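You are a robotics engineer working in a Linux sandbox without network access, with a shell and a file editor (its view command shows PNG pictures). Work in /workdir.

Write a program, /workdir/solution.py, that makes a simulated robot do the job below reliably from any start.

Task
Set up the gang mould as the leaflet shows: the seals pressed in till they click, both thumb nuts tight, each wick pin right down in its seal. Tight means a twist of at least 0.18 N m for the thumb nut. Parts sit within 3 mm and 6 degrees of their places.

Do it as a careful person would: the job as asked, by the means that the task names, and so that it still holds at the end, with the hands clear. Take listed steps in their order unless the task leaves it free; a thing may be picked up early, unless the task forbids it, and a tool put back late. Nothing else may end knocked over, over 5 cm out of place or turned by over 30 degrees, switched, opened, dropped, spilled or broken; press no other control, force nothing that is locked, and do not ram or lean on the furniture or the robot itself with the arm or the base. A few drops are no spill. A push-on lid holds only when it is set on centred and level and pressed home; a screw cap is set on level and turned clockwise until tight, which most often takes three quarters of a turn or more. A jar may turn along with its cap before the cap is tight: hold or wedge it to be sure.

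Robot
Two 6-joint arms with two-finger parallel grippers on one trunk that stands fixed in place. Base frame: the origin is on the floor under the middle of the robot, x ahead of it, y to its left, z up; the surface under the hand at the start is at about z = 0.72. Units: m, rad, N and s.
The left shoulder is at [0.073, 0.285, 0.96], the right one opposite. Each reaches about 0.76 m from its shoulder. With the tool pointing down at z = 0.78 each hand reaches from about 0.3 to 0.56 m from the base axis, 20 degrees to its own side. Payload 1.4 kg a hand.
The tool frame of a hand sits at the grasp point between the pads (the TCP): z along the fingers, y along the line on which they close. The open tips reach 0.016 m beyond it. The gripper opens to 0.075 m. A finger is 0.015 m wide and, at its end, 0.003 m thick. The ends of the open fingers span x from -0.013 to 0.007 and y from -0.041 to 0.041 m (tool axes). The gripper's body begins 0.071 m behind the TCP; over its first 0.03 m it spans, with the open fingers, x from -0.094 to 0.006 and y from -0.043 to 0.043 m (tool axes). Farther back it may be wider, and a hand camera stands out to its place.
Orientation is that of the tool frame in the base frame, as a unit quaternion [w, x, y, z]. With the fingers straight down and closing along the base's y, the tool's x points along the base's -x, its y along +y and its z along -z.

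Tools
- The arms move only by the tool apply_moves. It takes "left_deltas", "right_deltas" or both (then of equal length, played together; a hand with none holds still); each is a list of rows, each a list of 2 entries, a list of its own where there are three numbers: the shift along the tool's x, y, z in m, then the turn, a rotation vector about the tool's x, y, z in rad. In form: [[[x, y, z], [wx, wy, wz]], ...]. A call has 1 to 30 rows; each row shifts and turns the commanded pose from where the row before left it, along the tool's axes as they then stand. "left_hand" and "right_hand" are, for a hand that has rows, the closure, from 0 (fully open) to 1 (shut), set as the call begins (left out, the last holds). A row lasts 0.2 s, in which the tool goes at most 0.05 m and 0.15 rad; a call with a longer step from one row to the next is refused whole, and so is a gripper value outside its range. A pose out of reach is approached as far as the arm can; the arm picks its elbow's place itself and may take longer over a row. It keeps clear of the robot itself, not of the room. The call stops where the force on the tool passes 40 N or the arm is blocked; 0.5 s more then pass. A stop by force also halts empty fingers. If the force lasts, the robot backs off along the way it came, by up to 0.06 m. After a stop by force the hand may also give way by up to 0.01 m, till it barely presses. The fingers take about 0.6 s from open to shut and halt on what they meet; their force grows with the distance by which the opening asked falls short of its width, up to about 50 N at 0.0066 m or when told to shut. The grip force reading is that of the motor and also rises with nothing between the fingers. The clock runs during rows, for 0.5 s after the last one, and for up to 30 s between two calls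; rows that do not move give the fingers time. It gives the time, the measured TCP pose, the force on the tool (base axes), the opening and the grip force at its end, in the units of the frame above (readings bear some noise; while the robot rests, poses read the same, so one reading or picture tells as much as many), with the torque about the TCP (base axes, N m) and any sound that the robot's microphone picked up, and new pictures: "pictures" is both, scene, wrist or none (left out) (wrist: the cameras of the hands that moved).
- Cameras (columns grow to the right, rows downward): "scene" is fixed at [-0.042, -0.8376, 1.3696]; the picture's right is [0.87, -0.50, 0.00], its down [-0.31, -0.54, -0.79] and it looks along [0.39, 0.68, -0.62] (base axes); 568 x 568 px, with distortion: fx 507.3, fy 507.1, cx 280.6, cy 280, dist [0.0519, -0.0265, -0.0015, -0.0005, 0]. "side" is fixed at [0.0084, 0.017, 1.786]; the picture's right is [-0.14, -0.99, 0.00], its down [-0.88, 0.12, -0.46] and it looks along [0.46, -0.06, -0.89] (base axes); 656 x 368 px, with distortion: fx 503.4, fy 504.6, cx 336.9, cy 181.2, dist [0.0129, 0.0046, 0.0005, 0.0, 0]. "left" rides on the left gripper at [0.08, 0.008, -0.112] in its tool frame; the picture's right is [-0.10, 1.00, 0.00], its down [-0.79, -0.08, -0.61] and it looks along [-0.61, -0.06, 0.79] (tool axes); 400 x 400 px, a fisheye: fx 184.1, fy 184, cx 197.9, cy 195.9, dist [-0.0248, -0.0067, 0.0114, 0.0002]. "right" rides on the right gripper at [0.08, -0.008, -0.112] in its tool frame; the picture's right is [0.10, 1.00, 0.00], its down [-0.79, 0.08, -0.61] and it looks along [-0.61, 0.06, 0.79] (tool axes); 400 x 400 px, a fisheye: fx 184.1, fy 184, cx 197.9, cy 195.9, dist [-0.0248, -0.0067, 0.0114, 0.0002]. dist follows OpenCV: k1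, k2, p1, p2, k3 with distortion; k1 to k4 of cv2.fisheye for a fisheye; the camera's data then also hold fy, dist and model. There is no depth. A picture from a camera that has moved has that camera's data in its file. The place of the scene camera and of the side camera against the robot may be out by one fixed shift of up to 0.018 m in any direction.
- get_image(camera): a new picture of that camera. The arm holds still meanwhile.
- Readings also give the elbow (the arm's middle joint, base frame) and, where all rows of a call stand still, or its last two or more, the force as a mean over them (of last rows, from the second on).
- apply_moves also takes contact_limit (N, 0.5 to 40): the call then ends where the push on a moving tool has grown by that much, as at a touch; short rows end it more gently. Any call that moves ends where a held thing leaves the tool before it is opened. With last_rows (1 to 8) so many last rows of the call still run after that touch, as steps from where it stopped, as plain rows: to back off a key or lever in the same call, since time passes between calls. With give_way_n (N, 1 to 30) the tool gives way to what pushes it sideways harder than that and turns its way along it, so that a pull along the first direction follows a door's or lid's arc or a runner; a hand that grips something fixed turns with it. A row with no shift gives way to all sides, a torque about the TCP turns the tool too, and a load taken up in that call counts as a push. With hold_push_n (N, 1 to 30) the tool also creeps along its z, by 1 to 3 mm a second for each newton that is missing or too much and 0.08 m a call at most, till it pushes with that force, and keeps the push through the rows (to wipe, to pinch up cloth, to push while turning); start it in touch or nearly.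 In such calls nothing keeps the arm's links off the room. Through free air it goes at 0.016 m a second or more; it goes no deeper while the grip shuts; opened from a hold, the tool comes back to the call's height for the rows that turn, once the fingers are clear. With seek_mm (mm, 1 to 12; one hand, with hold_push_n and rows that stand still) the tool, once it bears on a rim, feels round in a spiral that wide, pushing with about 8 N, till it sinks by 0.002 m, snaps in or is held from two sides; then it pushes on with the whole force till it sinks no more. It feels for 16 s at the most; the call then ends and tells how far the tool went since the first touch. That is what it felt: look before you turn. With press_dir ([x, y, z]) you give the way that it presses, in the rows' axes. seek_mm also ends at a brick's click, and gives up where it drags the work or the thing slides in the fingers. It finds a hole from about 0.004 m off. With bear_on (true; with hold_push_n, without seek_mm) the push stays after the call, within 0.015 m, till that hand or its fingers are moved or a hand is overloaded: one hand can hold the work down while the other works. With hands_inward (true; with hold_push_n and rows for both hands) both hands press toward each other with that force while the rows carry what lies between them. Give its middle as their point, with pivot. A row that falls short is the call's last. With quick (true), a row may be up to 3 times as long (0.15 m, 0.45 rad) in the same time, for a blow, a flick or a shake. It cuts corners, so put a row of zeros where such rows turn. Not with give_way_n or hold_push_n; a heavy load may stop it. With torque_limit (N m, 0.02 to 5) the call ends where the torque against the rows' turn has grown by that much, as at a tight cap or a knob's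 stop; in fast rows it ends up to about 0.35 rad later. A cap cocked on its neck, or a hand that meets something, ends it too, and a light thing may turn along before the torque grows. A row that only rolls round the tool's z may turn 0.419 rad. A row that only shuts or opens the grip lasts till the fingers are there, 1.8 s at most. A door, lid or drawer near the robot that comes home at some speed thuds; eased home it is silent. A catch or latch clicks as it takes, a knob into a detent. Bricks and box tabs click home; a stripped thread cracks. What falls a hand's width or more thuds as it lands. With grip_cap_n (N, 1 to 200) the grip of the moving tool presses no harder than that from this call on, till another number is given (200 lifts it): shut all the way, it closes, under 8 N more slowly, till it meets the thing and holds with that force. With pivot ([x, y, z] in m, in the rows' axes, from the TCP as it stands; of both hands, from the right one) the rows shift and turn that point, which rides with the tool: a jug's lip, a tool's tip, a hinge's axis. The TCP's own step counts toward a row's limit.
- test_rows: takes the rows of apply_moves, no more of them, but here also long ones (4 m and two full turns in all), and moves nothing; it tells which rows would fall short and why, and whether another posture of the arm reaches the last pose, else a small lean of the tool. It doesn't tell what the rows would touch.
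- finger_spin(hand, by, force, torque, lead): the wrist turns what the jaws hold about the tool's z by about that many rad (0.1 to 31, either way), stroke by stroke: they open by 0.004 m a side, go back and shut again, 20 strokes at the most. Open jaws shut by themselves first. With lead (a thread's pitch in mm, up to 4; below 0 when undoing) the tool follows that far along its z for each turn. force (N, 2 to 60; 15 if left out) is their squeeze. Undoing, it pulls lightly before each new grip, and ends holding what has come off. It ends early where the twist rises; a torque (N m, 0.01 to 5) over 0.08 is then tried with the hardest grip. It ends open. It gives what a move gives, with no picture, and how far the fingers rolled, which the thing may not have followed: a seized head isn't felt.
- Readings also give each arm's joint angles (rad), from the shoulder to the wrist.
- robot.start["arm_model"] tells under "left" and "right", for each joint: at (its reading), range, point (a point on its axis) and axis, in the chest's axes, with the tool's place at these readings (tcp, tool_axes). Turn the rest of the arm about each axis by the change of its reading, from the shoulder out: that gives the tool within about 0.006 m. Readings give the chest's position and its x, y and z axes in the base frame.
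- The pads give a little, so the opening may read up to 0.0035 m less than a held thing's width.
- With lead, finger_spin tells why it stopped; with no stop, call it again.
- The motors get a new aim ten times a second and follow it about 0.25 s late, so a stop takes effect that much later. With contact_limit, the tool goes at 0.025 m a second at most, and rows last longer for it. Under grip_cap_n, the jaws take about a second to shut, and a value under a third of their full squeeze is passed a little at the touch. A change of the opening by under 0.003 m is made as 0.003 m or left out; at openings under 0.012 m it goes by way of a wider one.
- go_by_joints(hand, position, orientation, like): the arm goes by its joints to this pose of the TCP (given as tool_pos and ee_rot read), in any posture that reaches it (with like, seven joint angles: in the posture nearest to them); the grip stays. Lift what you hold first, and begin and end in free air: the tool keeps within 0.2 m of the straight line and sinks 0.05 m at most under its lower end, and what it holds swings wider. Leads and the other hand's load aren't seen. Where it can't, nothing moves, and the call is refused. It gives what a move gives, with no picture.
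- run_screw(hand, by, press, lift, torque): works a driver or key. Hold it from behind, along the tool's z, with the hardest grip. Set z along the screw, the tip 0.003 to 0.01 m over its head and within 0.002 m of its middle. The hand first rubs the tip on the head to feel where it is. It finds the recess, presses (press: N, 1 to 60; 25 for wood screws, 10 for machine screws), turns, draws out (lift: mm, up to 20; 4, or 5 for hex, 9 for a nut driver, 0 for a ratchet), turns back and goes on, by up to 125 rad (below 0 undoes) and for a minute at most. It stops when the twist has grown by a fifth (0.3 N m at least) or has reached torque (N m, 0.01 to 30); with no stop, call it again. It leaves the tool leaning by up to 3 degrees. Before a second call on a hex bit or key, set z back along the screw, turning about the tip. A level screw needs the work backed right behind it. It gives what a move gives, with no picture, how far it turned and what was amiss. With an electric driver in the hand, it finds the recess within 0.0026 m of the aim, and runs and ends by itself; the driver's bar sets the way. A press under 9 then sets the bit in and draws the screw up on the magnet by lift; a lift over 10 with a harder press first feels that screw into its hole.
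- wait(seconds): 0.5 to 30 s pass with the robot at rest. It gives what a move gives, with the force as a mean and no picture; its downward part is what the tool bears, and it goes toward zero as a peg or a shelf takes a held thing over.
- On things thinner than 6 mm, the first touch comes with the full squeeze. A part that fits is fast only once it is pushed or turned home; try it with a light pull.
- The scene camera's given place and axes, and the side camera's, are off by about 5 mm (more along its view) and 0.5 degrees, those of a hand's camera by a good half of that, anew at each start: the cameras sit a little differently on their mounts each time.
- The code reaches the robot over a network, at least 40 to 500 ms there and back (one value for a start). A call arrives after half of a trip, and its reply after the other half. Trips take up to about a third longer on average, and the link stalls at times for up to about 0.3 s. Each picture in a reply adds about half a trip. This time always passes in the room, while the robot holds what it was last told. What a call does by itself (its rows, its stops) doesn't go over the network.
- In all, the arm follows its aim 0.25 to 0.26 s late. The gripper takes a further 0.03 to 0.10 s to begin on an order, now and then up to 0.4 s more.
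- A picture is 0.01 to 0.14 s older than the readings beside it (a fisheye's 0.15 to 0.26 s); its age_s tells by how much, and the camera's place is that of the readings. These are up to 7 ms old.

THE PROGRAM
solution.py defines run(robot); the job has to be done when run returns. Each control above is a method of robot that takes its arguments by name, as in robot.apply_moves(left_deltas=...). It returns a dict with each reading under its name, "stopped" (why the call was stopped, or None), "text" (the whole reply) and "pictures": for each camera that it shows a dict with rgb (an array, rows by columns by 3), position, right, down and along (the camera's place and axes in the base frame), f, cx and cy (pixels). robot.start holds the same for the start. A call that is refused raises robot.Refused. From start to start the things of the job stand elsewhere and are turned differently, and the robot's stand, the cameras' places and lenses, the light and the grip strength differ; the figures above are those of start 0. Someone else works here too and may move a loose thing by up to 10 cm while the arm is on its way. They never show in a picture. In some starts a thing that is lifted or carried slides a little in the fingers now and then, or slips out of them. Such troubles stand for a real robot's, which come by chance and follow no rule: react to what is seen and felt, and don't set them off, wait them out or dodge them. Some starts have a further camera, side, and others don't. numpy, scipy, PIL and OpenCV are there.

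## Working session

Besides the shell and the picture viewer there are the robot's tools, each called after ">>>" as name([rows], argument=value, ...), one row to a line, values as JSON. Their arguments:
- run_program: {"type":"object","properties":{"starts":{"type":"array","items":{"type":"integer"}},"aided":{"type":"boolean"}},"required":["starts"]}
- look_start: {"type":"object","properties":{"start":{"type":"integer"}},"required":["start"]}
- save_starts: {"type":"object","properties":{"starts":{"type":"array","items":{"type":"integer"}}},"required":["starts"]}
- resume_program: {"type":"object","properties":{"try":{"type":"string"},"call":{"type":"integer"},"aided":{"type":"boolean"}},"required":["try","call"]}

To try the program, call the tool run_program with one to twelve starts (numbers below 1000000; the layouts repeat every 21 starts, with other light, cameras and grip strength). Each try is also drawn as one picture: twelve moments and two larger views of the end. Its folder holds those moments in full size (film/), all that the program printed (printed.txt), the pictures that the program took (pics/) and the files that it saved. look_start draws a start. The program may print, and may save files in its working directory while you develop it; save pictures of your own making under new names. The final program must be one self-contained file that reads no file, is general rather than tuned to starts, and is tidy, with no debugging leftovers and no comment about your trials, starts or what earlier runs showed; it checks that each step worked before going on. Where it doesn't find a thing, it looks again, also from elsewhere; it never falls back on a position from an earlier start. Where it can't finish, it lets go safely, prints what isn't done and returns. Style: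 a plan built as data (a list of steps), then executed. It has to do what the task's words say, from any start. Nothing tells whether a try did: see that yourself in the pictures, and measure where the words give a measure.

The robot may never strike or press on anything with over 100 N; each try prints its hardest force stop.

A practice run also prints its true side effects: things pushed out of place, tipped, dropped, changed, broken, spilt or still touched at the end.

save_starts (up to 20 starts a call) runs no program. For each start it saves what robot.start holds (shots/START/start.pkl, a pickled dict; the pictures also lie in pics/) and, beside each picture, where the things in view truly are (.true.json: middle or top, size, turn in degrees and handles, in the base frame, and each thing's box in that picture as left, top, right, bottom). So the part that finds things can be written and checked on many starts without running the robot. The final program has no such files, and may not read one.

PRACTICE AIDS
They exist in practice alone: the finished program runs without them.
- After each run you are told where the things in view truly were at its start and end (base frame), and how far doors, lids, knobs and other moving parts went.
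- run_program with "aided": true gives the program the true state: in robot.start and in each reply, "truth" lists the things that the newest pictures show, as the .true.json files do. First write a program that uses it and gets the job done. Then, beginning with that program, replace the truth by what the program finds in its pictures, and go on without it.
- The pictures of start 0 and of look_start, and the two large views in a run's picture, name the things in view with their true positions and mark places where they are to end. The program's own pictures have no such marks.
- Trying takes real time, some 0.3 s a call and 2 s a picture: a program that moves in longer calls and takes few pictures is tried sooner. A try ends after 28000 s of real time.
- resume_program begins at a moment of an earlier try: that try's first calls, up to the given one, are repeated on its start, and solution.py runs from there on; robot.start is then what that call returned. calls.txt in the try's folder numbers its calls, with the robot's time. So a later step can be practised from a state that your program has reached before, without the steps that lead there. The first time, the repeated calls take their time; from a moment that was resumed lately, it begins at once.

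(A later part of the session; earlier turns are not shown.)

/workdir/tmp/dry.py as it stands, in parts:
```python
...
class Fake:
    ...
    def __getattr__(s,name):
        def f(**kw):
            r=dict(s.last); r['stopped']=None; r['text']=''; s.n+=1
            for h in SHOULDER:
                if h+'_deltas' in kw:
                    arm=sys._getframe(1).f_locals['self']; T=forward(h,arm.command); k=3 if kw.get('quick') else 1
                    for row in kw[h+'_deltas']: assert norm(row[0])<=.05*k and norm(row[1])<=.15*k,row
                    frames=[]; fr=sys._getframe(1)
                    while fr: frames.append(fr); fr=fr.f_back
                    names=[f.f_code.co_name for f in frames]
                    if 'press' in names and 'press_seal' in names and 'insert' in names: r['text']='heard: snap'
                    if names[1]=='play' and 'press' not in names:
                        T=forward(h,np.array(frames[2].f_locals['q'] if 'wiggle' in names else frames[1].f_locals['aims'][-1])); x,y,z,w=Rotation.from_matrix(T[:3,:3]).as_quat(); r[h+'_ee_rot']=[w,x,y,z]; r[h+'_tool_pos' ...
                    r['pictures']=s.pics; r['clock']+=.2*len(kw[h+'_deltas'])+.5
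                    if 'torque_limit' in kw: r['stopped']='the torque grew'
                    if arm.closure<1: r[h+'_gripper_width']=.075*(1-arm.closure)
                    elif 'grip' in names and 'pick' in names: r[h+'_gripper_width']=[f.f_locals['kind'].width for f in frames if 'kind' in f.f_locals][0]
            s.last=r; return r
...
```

```bash
cd /workdir && cat s/i_steps.py s/j_plan.py s/y_dev.py; cat build.sh
```

```text
# ---------------------------------------------------------------- the steps of the job

NUT_GAP = NUTS.width + 0.012
TIGHT = 0.25  # twist beyond the wrist's own friction
ASTRAY = shift(MM * np.array(list(product((-6, 0, 6), (-6, 0, 6), (0, 7, 14)))))
PIN_NUDGES = shift(MM * np.array([[[0, 0, 0], [3, 0, 0], [-3, 0, 0]], [[0, 0, 0], [0, 3, 0], [0, -3, 0]],
                                  [[0, 0, 0], [5, 0, 0], [-5, 0, 0]]]))


class Job(Handler):
    """Seats each kind of part in its own way, and checks that it sits."""

    def lower(self, arm, goal, heights):
        """Works the held part down its seat, stop by stop."""
        for height in heights:
            tool = shift(height * Z) @ goal @ inv(arm.hold)
            arm.slide(tool, 0.03)
            for push in (2.0, 3.0, 4.0):
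                arm.wiggle(arm.joints_for(tool), place_of(arm.hold), push, 0.5 * push)
                if self.is_down(arm, goal, height + 0.003):
                    break
            else:
                raise Trouble(f"the {arm.part.kind.name} sticks on its way down")

    def sits(self, arm, part, proud=0.0):
        """Looks whether a part that was let go is in its seat, or at most `proud` above it."""
        kind, view = part.kind, self.look(arm)
        frame = part.seat @ shift(kind.spot[1] * Z)
        match = best_fit(view, [(kind.shape, part.seat @ shift(proud / 2 * Z))], spread(0.002, 0.002 + proud / 3, 0.03, 1e-5),
                         frame @ shift(proud / 2 * Z), self.others(part), ASTRAY)
        part.pose, offset = match.pose @ shift(-kind.spot[1] * Z), place_of(match.pose - frame)
        note('  seen', kind.name, match.count, f2([match.support, spot_share(view, part.pose, *kind.spot)]), mm(six_of(inv(frame) @ match.pose)))  #D
        if match.support < 0.4 or spot_share(view, part.pose, *kind.spot) < 0.15:
            self.parts.remove(part)
            raise Trouble(f"the {kind.name} is not at its place")
        return norm(offset - np.clip(offset[2], 0, proud) * Z) < 0.0045 and (part.clicked or kind is not SEALS)

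    def face(self, part):
        """Brings a camera close to the seat of a part; returns its arm."""
        kind, seating = part.kind, self.seating(part.kind, part.seat, part)
        arm = min(self.arms, key=lambda arm: seating[arm].min())
        k, j = np.unravel_index(seating[arm].argmin(), seating[arm].shape)
        self.park(self.other(arm))
        arm.open_to(kind.width + 0.012)
        self.travel(arm, part.seat @ turn(2, kind.yaws[j]) @ inv(kind.holds[k]) @ shift(-BACK_OFF * Z))
        return arm

    def put(self, kind, y, insert, proud=0.0):
        """Sees to it that a part of this kind sits in its seat, and returns it. `insert` takes it in, in the hand."""
        seat = self.seat(kind, y)
        part = self.brought_to(seat)
        if part and part.seated:
            return part
        for arm in self.arms:
            if arm.part and arm.part is not part:
                self.put_back(arm)
        if not part or part in [arm.part for arm in self.arms] or not self.sits(self.face(part), part, proud):
            arm, goal = self.fetch(kind, seat)
            part = arm.part
            part.seat = seat
            insert(arm, goal)
            self.let_go(arm)
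            if not self.sits(arm, part, proud):
                raise Trouble(f"the {kind.name} does not sit right")
        part.pose, part.seated = seat, True
        return part

    def press_seal(self, y):
        def insert(arm, goal):
            for _ in self.entries(arm, shift(SEALS.entry * Z) @ goal, 0.0016):
                q = arm.q
                for force in (18, 22, 26, 30, 33):
                    arm.press(q, place_of(arm.hold), force)
                    self.is_down(arm, goal, 0)  #D
                    if arm.part.clicked:
                        return

        self.put(SEALS, y, insert)

    def stand_tube(self, y):
        def insert(arm, goal):
            self.enter(arm, shift(TUBES.entry * Z) @ goal, 0.0045)
            self.lower(arm, goal, [0])

        self.put(TUBES, y, insert)

    def lay_plate(self):
        def insert(arm, goal):
            self.travel(arm, shift(0.55 * place_of(self.rest - goal) * [1, 1, 0] + 0.06 * Z) @ goal @ inv(arm.hold))
            self.measure_hold(arm)
            self.enter(arm, shift(PLATES.entry * Z) @ goal, 0.0045)
            self.lower(arm, goal, [0.02, 0.01, 0])

        self.put(PLATES, 0, insert)

    def fasten_nut(self, y):
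        def insert(arm, goal):
            self.enter(arm, shift(NUTS.entry * Z) @ goal, 0.0045)
            self.lower(arm, goal, [0.015, 0.007])

        nut = self.put(NUTS, y, insert, proud=0.008)
        nut.seated = False
        if not self.sits(self.tighten(nut), nut):
            raise Trouble("the nut is not down on the plate")
        nut.pose, nut.seated = nut.seat, True

    def widest_stroke(self, nut):
        """The arm that can best turn a nut, and its tool's poses over one clockwise stroke."""
        holds, options = grips(0.0145), []
        for arm in self.arms:
            costs = self.rate(arm, holds, nut.pose @ turn(2, YAWS), 0.004, NUT_GAP, self.obstacles(nut))
            for span in range(3, 15):
                worst = np.lib.stride_tricks.sliding_window_view(costs, span + 1, axis=1).max(-1)
                k, first = np.unravel_index(worst.argmin(), worst.shape)
                yaws = np.linspace(YAWS[first + span], YAWS[first], 4 * int(span / 1.7) + 5)
                options.append((worst[k, first] + 8 / span, arm, nut.pose @ turn(2, yaws) @ inv(holds[k])))
        cost, arm, tools = min(options, key=lambda option: option[0])
        note('stroke', arm.side, f2(cost), len(tools), f2(np.arccos(-tools[0, 2, 2]) / DEG))  #D
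        if cost == np.inf:
            raise Trouble("no hand can turn the nut")
        return arm, tools

    def twist(self, arm, q, wait, **options):
        """One stroke with the fingers shut, and the way back with them open; returns the readings at its end."""
        arm.closure = 1.0
        with suppress(Trouble):
            arm.play(np.vstack([q[:1]] * wait + [arm.pressing(q[1:], TIP, -Z)]), **options)
        reading, reached = arm.reading, norm(q - arm.aim).argmin()
        note('   twist', options, len(q), reading[arm.side + "_moment"][2], reached, mm(arm.opening))  #D
        arm.open_to(NUT_GAP)
        arm.play([arm.aim] * (3 if reading["stopped"] else 1) + list(q[reached::-1]), quick=True)
        return reading

    def holds_out(self, arm, q, force):
        """Whether the nut stops a slow stroke with the twist that it needs."""
        arm.grip(force)
        arm.send([STILL] * 2)
        return "torque grew" in (self.twist(arm, q, 0, torque_limit=TIGHT)["stopped"] or "")

    def tighten(self, nut):
        """Runs a nut down its stud with quick strokes till it stops two firm ones; returns the arm that did it."""
        arm, tools = self.widest_stroke(nut)
        self.park(self.other(arm))
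        arm.open_to(NUT_GAP)
        self.travel(arm, tools[0] @ shift(-BACK_OFF * Z))
        for _ in range(2):
            self.look(arm)
            arm.slide(tools[0])
        q, moments, force = arm.joints_for(tools), [], 30
        for number in range(1, 1400 // len(q)):
            reading = self.twist(arm, q[::4], 3, grip_cap_n=15, quick=True)
            if reading[arm.side + "_gripper_width"] < NUTS.width / 2 and not reading["stopped"]:
                raise Trouble("the fingers miss the nut")
            moments.append(reading[arm.side + "_moment"][2])
            if reading["stopped"] or moments[-1] > np.median(moments) + 0.06 or number % 9 == 0:
                if self.holds_out(arm, q[:13], force) and self.holds_out(arm, q[:13], force):
                    arm.slide(arm.tool() @ shift(-BACK_OFF * Z))
                    return arm
                force += 3
        raise Trouble("the nut does not go tight")

    def set_cap(self, y):
        def insert(arm, goal):
            self.enter(arm, shift(CAPS.entry * Z) @ goal, 0.004)
            self.lower(arm, goal, [0])

        try:
            return self.put(CAPS, y, insert)
        except OutOfReach:
            if not self.loose(CAPS):
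                raise
            self.drag_out(self.loose(CAPS)[0])
            return self.put(CAPS, y, insert)

    def gauge_pin(self, arm):
        """Holds the pin over bare table in front of the rack, to see where its point is."""
        yaw = yaw_of(arm.tool() @ arm.hold)
        for spot in 2 * ([-0.12, -0.02, 0.05], [-0.15, -0.06, 0.06], [-0.11, -0.1, 0.045]):
            poses = standing(*carry(self.rack, spot), YAWS)
            costs = self.rate(arm, arm.hold[None], poses, 0, PINS.width, self.obstacles(arm.part))[0]
            self.travel(arm, poses[(costs + 0.3 * abs(YAWS - yaw)).argmin()] @ inv(arm.hold))
            if self.measure_hold(arm, with_point=True):
                return
        raise Trouble("the pin's point is not seen")

    def thread(self, arm, mouth, cap=None):
        """Gets the held pin's point into a hole. The hub of a cap is measured anew from close by."""
        for nudges in PIN_NUDGES:
            self.gauge_pin(arm)
            view = self.hover(arm, mouth)
            if cap:
                self.locate(cap, view)
                mouth = standing(*carry(cap.pose, HUB_TOP * Z), yaw_of(mouth))
            for aim in mouth @ nudges:
                self.peck(arm, aim, 0.012)
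                if not self.is_down(arm, aim, -0.008):
                    arm.wiggle(arm.joints_for(shift(-0.006 * Z) @ aim @ inv(arm.hold)), TIP, 2.0, 0.9)
                    if not self.is_down(arm, aim, -0.008):
                        continue
                return
            arm.come_down(shift(2 * HOVER * Z) @ mouth @ inv(arm.hold))
        raise Trouble("the pin's point does not go into its hole")

    def push_pin(self, y):
        def insert(arm, goal):
            self.thread(arm, shift(PINS.entry * Z) @ goal, cap)
            arm.go_on_down(shift(0.003 * Z) @ goal @ inv(arm.hold), 0.05)
            self.is_down(arm, goal, 0)  #D
            q = arm.joints_for(goal @ inv(arm.hold))
            for force in (8, 12, 16):
                arm.press(q, TIP, force)
                if self.is_down(arm, goal, 0.001, 0.01) and force > 8:
                    return
            if not self.is_down(arm, goal, 0.004, 0.012):
                raise Trouble("the pin does not go down into its seal")

        cap = self.set_cap(y)
        self.put(PINS, y, insert)

    def drag_out(self, cap):
        """Gets a cap from behind the pins: hooks it with one of them, drags it round the rack and puts the pin back."""
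        x, y, _ = carry(inv(self.rack), place_of(cap.pose))
        corners = np.array([[x, y, 0], [min(x, 0.055), min(y, -0.14), 0], [-0.045, min(y, -0.15), 0]])
        way = carry(self.rack, np.vstack([np.linspace(a, b, 5)[:-1] for a, b in zip(corners, corners[1:])] + [corners[2]]))
        poses = standing(way[:, :1], way[:, 1:2], TABLE + 0.007, YAWS).reshape(-1, 4, 4)
        arm, options = self.arms[1], []
        for pin in self.loose(PINS):
            taking = self.taking(arm, PINS, pin.pose, self.obstacles(pin))
            dragging = self.rate(arm, PINS.holds, poses, 0.027, PINS.width, self.obstacles(pin))
            dragging = dragging.reshape(-1, len(way), len(YAWS)).max(1)
            total = taking.min(1) + dragging.min(1)
            k = total.argmin()
            options.append((total[k], pin, PINS.holds[k], YAWS[taking[k].argmin()], YAWS[dragging[k].argmin()]))
        cost, pin, hold, taking_yaw, dragging_yaw = min(options, key=lambda option: option[0])
        note('drag', f2([cost, np.arccos(-hold[2, 2]) / DEG, taking_yaw / DEG, dragging_yaw / DEG]), mm(place_of(pin.pose)), mm(corners))  #D
        if cost == np.inf:
            raise Trouble("a cap is out of reach")
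        self.pick(arm, pin, hold, taking_yaw)
        self.thread(arm, standing(*carry(cap.pose, HUB_TOP * Z), dragging_yaw), cap)
        for corner in carry(self.rack, corners[1:]):
            arm.slide(standing(*corner[:2], TABLE + 0.007, dragging_yaw) @ inv(arm.hold), 0.05)
        cap.pose = standing(*place_of(arm.tool() @ arm.hold)[:2])
        arm.slide(shift(0.03 * Z) @ arm.tool())
        self.put_back(arm)

    def put_back(self, arm):
        """Returns the held part to where it was taken from."""
        part = arm.part
        part.seat = None
        if part.kind is PINS:
            self.thread(arm, shift(0.037 * Z) @ part.home)
            arm.go_on_down(part.home @ inv(arm.hold), 0.04)
            self.is_down(arm, part.home, 0)  #D
            self.let_go(arm)
            part.pose = standing(*place_of(part.home))
        else:
            self.set_down(arm, part.home)

    def recover(self, afresh):
        """After a trouble: lifts what is still held clear, or puts it back to begin afresh, and frees empty hands."""
        for arm in self.arms:
            part = arm.part
            arm.glide([arm.q])
            if part and abs(arm.opening - part.kind.width) < 0.006 and not part.clicked:
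                self.lift(arm)
                if afresh or part.seat is None:
                    self.put_back(arm)
            elif abs(arm.aim - posture(arm, *PARK)).max() > 0.1:
                if part:
                    self.lose(part)
                arm.part, arm.weight = None, 0.0
                arm.open_to(arm.opening + 0.01)
                arm.send([STILL] * 2)
                with suppress(Trouble):
                    arm.slide(arm.tool() @ shift(-BACK_OFF * Z))
        if self.rack is not None and any(map(self.missing, KINDS)):
            self.look_again()


# ---------------------------------------------------------------- the plan

@dataclass
class Step:
    text: str
    action: callable
    arguments: tuple = ()


def for_each(text, action, places):
    return [Step(text.format(number), action, (y,)) for number, y in enumerate(places, 1)]


PLAN = [
    Step("find the mould and its parts", Job.survey),
    Step("bring out the parts that stand behind the mould", Job.bring_out),
    *for_each("press seal {} in till it clicks", Job.press_seal, POCKETS),
    *for_each("stand tube {} on its seal", Job.stand_tube, POCKETS),
    Step("lay the clamp plate over the tubes", Job.lay_plate),
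    *for_each("screw thumb nut {} tight", Job.fasten_nut, POSTS),
    *for_each("set cap {} on its tube", Job.set_cap, POCKETS[::-1]),
    *for_each("push wick pin {} down into its seal", Job.push_pin, POCKETS[::-1]),
]
ATTEMPTS = 6


def perform(job, step):
    for attempt in range(ATTEMPTS):
        try:
            if attempt:
                job.recover(afresh=attempt % 2 == 0)
            return step.action(job, *step.arguments)
        except Trouble as trouble:
            print(f"Could not yet {step.text}: {trouble}.")
            note('TROUBLE', job.robot.n, step.text, trouble)  #D
    raise Trouble(f"could not {step.text}")


def run(robot):
    job, todo = Job(robot), list(PLAN)
    old = resumed(robot)  #D
    if old: job, todo = old, PLAN[old.__dict__.get('done', 2 + sum(p.seated for p in old.parts)):]; job.__class__ = Job  #D
    try:
        while todo:
            perform(job, todo[0])
            todo.pop(0)
            job.done = len(PLAN) - len(todo); checkpoint(job, PLAN[job.done - 1].action.__name__)  #D
    except Trouble as trouble:
        print(f"Stopping: {trouble}. Not done: {'; '.join(step.text for step in todo)}.")
        with suppress(Trouble):
            job.recover(afresh=True)
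    for arm in job.arms:
        with suppress(Trouble):
            job.park(arm)
# ---- development wrapper
import pickle, io, os, time, traceback
LOG = []
def keep_view(v):
    with open('views.pk', 'ab') as f: pickle.dump(v, f)
def note(*a):
    with open('notes.txt', 'a') as f: print(*a, file=f)
def f2(v): return np.round(np.asarray(v, float), 2).tolist()
def mm(v): return np.round(np.asarray(v) * 1000, 1).tolist()
class Recorder:
    def __init__(s, robot): s.r = robot; s.start = robot.start; s.Refused = robot.Refused; s.n = 0; s.clock = robot.start['clock']; LOG.append(('start', {}, dict(robot.start)))
    def __getattr__(s, name):
        f = getattr(s.r, name)
        def call(**kw):
            r = f(**kw); s.n += 1; s.clock = r.get('clock', s.clock); LOG.append((name, kw, {k: v for k, v in r.items() if k != 'pictures'}))
            for line in r.get('text', '').split('\n'):
                if not line.startswith(('clock', 'stops so far', 'left_', 'right_', 'chest', 'left joints allow', 'right joints allow')) and line.strip(): note('   !', len(LOG) - 1, line[:260])
            return r
        return call
def _rebuild(name): return object.__new__(globals()[name])
class _P(pickle.Pickler):
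    def persistent_id(s, o):
        if isinstance(o, Recorder): return ('robot',)
        if isinstance(o, type) and globals().get(o.__name__) is o and o.__module__ == Arm.__module__: return ('g', o.__name__)
        if o is _rebuild: return ('g', '_rebuild')
        if type(o).__name__ in ('Shape', 'Kind'):
            for k, v in globals().items():
                if v is o: return ('g', k)
    def reducer_override(s, o):
        if type(o).__module__ == Arm.__module__ and globals().get(type(o).__name__) is type(o): return _rebuild, (type(o).__name__,), o.__dict__
        return NotImplemented
def dump(o, f):
    with open(f, 'wb') as h: _P(h).dump(o)
def undump(f, robot=None):
    class U(pickle.Unpickler):
        def persistent_load(s, i): return robot if i[0] == 'robot' else globals()[i[1]]
    return U(open(f, 'rb')).load()
def checkpoint(job, label):
    rec = job.robot; os.makedirs('ck', exist_ok=True)
    dump((rec.n, job), 'ck/%04d_%.2f_%s.pkl' % (rec.n, rec.clock, label.replace(' ', '-')))
    note('== ck', rec.n, 't', rec.clock, label)
def resumed(rec):
    if rec.start['clock'] == 0: return None
    import glob
    f = open('/workdir/ckpt/use.txt').read().split()
    f = min(f, key=lambda x: abs(float(os.path.basename(x).split('_')[1]) - rec.start['clock']))
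    rec.n, job = undump(f, rec); note('resumed', f, rec.start['clock']); return job
def wrapped(main):
    def run(robot):
        rec = Recorder(robot); t = time.time()
        try: main(rec)
        except BaseException: note(traceback.format_exc()); print(traceback.format_exc()[-900:])
        finally: pickle.dump(LOG, open("log.pkl", "wb")); note('real', round(time.time() - t), 'sim', rec.clock, 'calls', rec.n, 'cpu', round(time.process_time()))
    return run
#!/bin/bash
# build.sh            -> dev build of the full program;  build.sh x/foo.py -> experiment;  build.sh final -> clean program
cd /workdir
if [ "$1" = final ]; then cat s/[a-x]_*.py | grep -v '#D$' > solution.py
elif [ -z "$1" ]; then (cat s/[a-y]_*.py; echo 'run = wrapped(run)') > solution.py
else cat s/[a-y]_*.py "$@" > solution.py; fi
python -c "import ast;ast.parse(open('/workdir/solution.py').read())" && wc -l solution.py
```

```bash
cd /workdir && ./build.sh && timeout 200 python tmp/dry.py 0 2>&1 | cut -c1-1500
```

```text
1911 solution.py
0 106 1 sR0.3/5 ('FAIL', 'press seal 1 in till it clicks', 'the right hand cannot reach', ['press_seal', 'put', 'insert', 'entries', 'hover', 'travel'])
```

```bash
cd /workdir && python - <<'E'
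s=open('tmp/dry.py').read()
s=s.replace("frames=[]; fr=sys._getframe(1)","frames=[]; fr=sys._getframe(2)")
open('tmp/dry.py','w').write(s)
E
(timeout 550 python tmp/dry.py 0 1 2 3 4 5 6 7 8 9 10 > tmp/d1.txt 2>&1 &) ; timeout 550 python tmp/dry.py 11 12 13 14 15 16 17 18 19 20 > tmp/d2.txt 2>&1; sleep 20; cut -c1-900 tmp/d1.txt tmp/d2.txt
```

```text
0 833 22 sR0.3/5 sR0.5/20 sL0.6/20 sL0.5/0 tR0.1/5 tL1.1/30 tL0.7/25 tL0.9/30 pR0.3/5 nR0.1/5 nR1.1/30 cR0.6/20 cR0.4/10 cR0.3/10 cR1.2/10 pR1.2/30 pR0.9/25 pR0.7/25 pR0.7/25
1 847 24 ('out', 'cap', [inf, 1.41], [509.0, -67.0, 720.0], [355.0, -270.0, 720.0]) sL0.6/0 sL0.3/5 sL0.2/0 sL0.5/0 tL0.4/20 tL0.2/10 tL0.3/15 tL1.0/30 pL0.2/5 nR0.1/5 nR1.3/35 cR0.8/25 cR0.5/15 cR0.5/10 cR1.2/15 ('way', 1) pR1.5/35 pR1.0/30 pR0.7/25 pR0.5/20
2 850 21 sL1.4/35 sR0.7/25 sL0.5/20 sL0.4/0 tL1.2/35 tL0.9/30 tL0.7/20 tL0.9/30 pL1.7/30 nR0.4/15 nR0.9/0> nL0.4/15 cL0.6/20 cL1.1/30 cR0.9/25 cR0.7/20 pR2.5/50 pR2.0/45 pR1.6/40 pR1.3/35
3 838 21 sL1.1/30 sL0.4/15 sL0.4/0 sL0.4/5 tR0.2/10 tL0.5/20 tL0.3/15 tL1.4/35 pL0.5/15 nR0.2/10 nR1.7/40 cL0.6/20 cR0.8/25 cR0.6/20 cR0.5/10 pR2.0/45 pR1.5/35 pR1.1/30 pR0.8/25
4 881 23 sR1.6/35 sR1.0/30 sL0.7/25 sL0.8/0 tL1.6/40 tL1.2/35 tL0.9/25 tL0.7/25 pR1.4/25 nR0.3/15 nR1.7/40 cR1.2/30 cR0.9/25 cR0.7/20 ('drag', [2.23, 45.0, 0.0, 0.0], [610.0, -312.0, 724.0], [[98.0, 35.0, 0.0], [55.0, -140.0, 0.0], [-45.0, -150.0, 0.0]]) cR0.6/20 pR2.0/45 pR1.6/40 pR1.3/35 pR1.2/30
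5 837 23 sL0.5/0 sL0.3/10 sL0.2/0 sL0.8/5 tL0.4/20 tL0.2/10 tL0.3/15 tL0.7/25 pL0.2/5 nR0.1/5 nR1.3/35 cR0.8/25 cR0.6/15 cR1.0/15 cL2.7/40 pR1.5/35 pR1.0/30 pR0.7/25 pR0.5/20
6 875 24 sL1.1/30 sL0.4/15 sL0.3/10 sL0.2/5 tR0.2/10 tL0.5/20 tL0.3/15 tL0.2/5 pL0.5/15 nR0.2/10 nR1.7/40 cL0.3/10 cR0.8/25 cR0.6/20 ('drag', [3.47, 60.0, 0.0, 30.0], [560.0, -354.0, 724.0], [[174.0, 11.0, 0.0], [55.0, -140.0, 0.0], [-45.0, -150.0, 0.0]]) cR0.4/10 pR2.0/45 pR1.5/35 pR1.1/30 pR0.8/25
7 880 24 sR0.6/0 sR0.6/20 sL1.0/30 sL1.9/30 tR0.5/20 tR1.3/35 tL1.1/30 tL2.9/55 pR0.3/5 nR0.1/5 nR1.1/30 cR0.4/15 cR0.3/10 cR0.2/5 ('drag', [2.54, 45.0, -10.0, -10.0], [560.0, -412.0, 724.0], [[133.0, 10.0, 0.0], [55.0, -140.0, 0.0], [-45.0, -150.0, 0.0]]) cR0.6/20 pR0.9/25 pR0.7/25 pR0.7/25 pR0.8/25
8 831 22 sL0.8/0 sL0.2/10 sL0.4/10 sL0.5/5 tL0.5/20 tL0.3/15 tL0.2/5 tL1.0/30 pL0.3/5 nR0.3/10 nL1.7/40 cL0.8/25 cR1.1/30 cR0.8/25 cR0.6/15 pR2.5/50 pR2.0/45 pR1.4/35 pR1.1/30
9 886 23 sR0.2/5 sL0.6/20 sL0.5/15 sL0.4/0 tR1.0/30 tL0.7/25 tL0.5/20 tL1.7/40 pR0.4/10 nR0.1/5 nR1.4/35 cL0.4/15 cR0.6/20 cR0.7/10 ('drag', [1.21, 35.0, 0.0, -10.0], [560.0, -312.0, 724.0], [[76.0, -19.0, 0.0], [55.0, -140.0, 0.0], [-45.0, -150.0, 0.0]]) cR0.3/10 pR1.6/35 pR1.1/30 pR0.8/25 pR0.7/25
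11 847 22 sR1.0/15 sL0.7/20 sL0.5/15 sL0.4/0 tL1.2/35 tL0.8/25 tL0.6/20 tL1.0/30 pR0.4/10 nR0.2/5 nR1.3/35 cL0.5/15 cR0.6/20 cR0.5/10 cR0.4/5 pR1.5/35 pR1.1/30 pR0.8/25 pR0.7/25
12 842 21 sR0.6/0 sR0.7/20 sL0.6/20 sL0.5/0 tR1.4/35 tL1.1/30 tL0.7/25 tL0.7/25 pR0.3/5 nR0.1/5 nR1.0/30 cR0.6/20 cR0.5/10 cR0.3/5 cR2.3/45 ('way', 1) pR1.2/30 pR0.9/25 pR0.7/25 pR0.7/25
13 835 18 sL1.4/35 sL0.7/25 sL0.5/20 sL0.6/0 tL1.2/35 tL0.9/30 tL0.7/20 tL0.5/20 pL1.7/30 nR0.4/15 nL1.6/40 cL0.6/20 cR1.3/30 cR1.2/30 cR1.4/35 pR2.5/50 pR2.0/45 pR1.6/40 pR1.3/35
14 885 24 sL1.3/35 sL0.7/25 sL0.5/20 sL0.4/0 tL1.2/35 tL0.9/30 tL0.7/25 tL2.1/45 pL1.7/30 nR0.4/15 nR0.9/5> nL0.4/15 cL0.6/20 cR1.3/30 cR0.9/25 ('drag', [2.17, 45.0, 0.0, 0.0], [610.0, -308.0, 724.0], [[96.0, -1.0, 0.0], [55.0, -140.0, 0.0], [-45.0, -150.0, 0.0]]) cR0.7/20 pR2.5/50 pR2.0/45 pR1.6/40 pR1.3/35
15 828 19 sR0.8/15 sL1.0/30 sL0.8/25 sL1.4/15 tL1.6/40 tL1.2/35 tL0.9/25 tL0.7/25 pR1.4/25 nR0.3/15 nR1.9/40 cL0.7/20 cR0.9/25 cR0.7/20 cR0.6/15 pR2.0/45 pR1.6/40 pR1.3/35 pR1.2/30
16 832 24 sL0.6/0 sL0.3/10 sL0.4/0 sL1.7/0 tL0.4/20 tL0.2/10 tL0.2/10 tL0.5/20 pL0.2/5 nR0.1/5 nR1.3/35 cL0.8/25 cR0.5/15 cR0.3/10 cR2.5/45 ('way', 1) pR1.5/35 pR1.0/30 pR0.7/25 pR0.5/20
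17 883 24 sR1.6/35 sL1.0/30 sL0.7/25 sL0.7/0 tL1.6/40 tL1.2/35 tL0.9/25 tL1.2/35 pR1.4/25 nR0.3/15 nR1.9/40 cR1.2/30 cR0.9/25 cR0.8/20 ('drag', [2.47, 50.0, 0.0, 0.0], [610.0, -312.0, 724.0], [[108.0, 38.0, 0.0], [55.0, -140.0, 0.0], [-45.0, -150.0, 0.0]]) cR0.6/20 pR2.0/45 pR1.6/40 pR1.3/35 pR1.2/30
18 884 26 sR0.4/5 sR0.7/25 sL0.6/20 sL0.5/0 tL1.6/40 tL1.1/30 tL0.7/25 tL1.6/40 pR0.3/5 nR0.1/5 nR1.0/25 cR0.6/20 cR0.5/15 cR0.3/5 ('drag', [1.58, 40.0, -10.0, -10.0], [560.0, -408.0, 724.0], [[98.0, -41.0, 0.0], [55.0, -140.0, 0.0], [-45.0, -150.0, 0.0]]) cR0.4/15 pR1.2/30 pR0.9/25 pR0.7/25 pR0.7/25
19 882 24 sR0.4/10 sR0.3/10 sL1.0/30 sL1.9/35 tR0.3/15 tR1.3/35 tL1.1/30 tL0.9/30 pR0.3/5 nR0.1/5 nR0.6/20 cR0.4/15 cR0.4/5 cR0.4/5 ('drag', [1.68, 40.0, -10.0, -30.0], [560.0, -366.0, 724.0], [[86.0, 35.0, 0.0], [55.0, -140.0, 0.0], [-45.0, -150.0, 0.0]]) cR0.6/20 pR0.9/25 pR0.7/25 pR0.7/25 pR0.8/25
20 835 21 sR0.3/5 sR0.5/20 sL1.0/30 sR1.7/40 tR0.1/5 tR1.0/30 tL1.1/30 tL0.7/25 pR0.3/5 nR0.2/5 nR0.7/25 cR0.4/15 cR0.3/10 cR0.2/5 cR0.5/15 pR0.9/25 pR0.7/25 pR0.7/25 pR0.8/25
```

```bash
cd /workdir && tail -1 tmp/d1.txt | cut -c1-700; : > ckpt/use.txt
```

```text
10 839 18 sR1.6/15 sR1.7/40 sL1.6/35 sL2.1/40 tR0.6/20 tL1.4/10> tR0.8/25 tL1.7/40 tL1.4/35 pR5.1/50 nR0.6/20 nL1.2/30 cR1.4/35 cR1.2/30 cR1.1/30 cR0.9/25 pR2.3/45 pR2.0/45 pR1.8/40 pR2.0/40
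```

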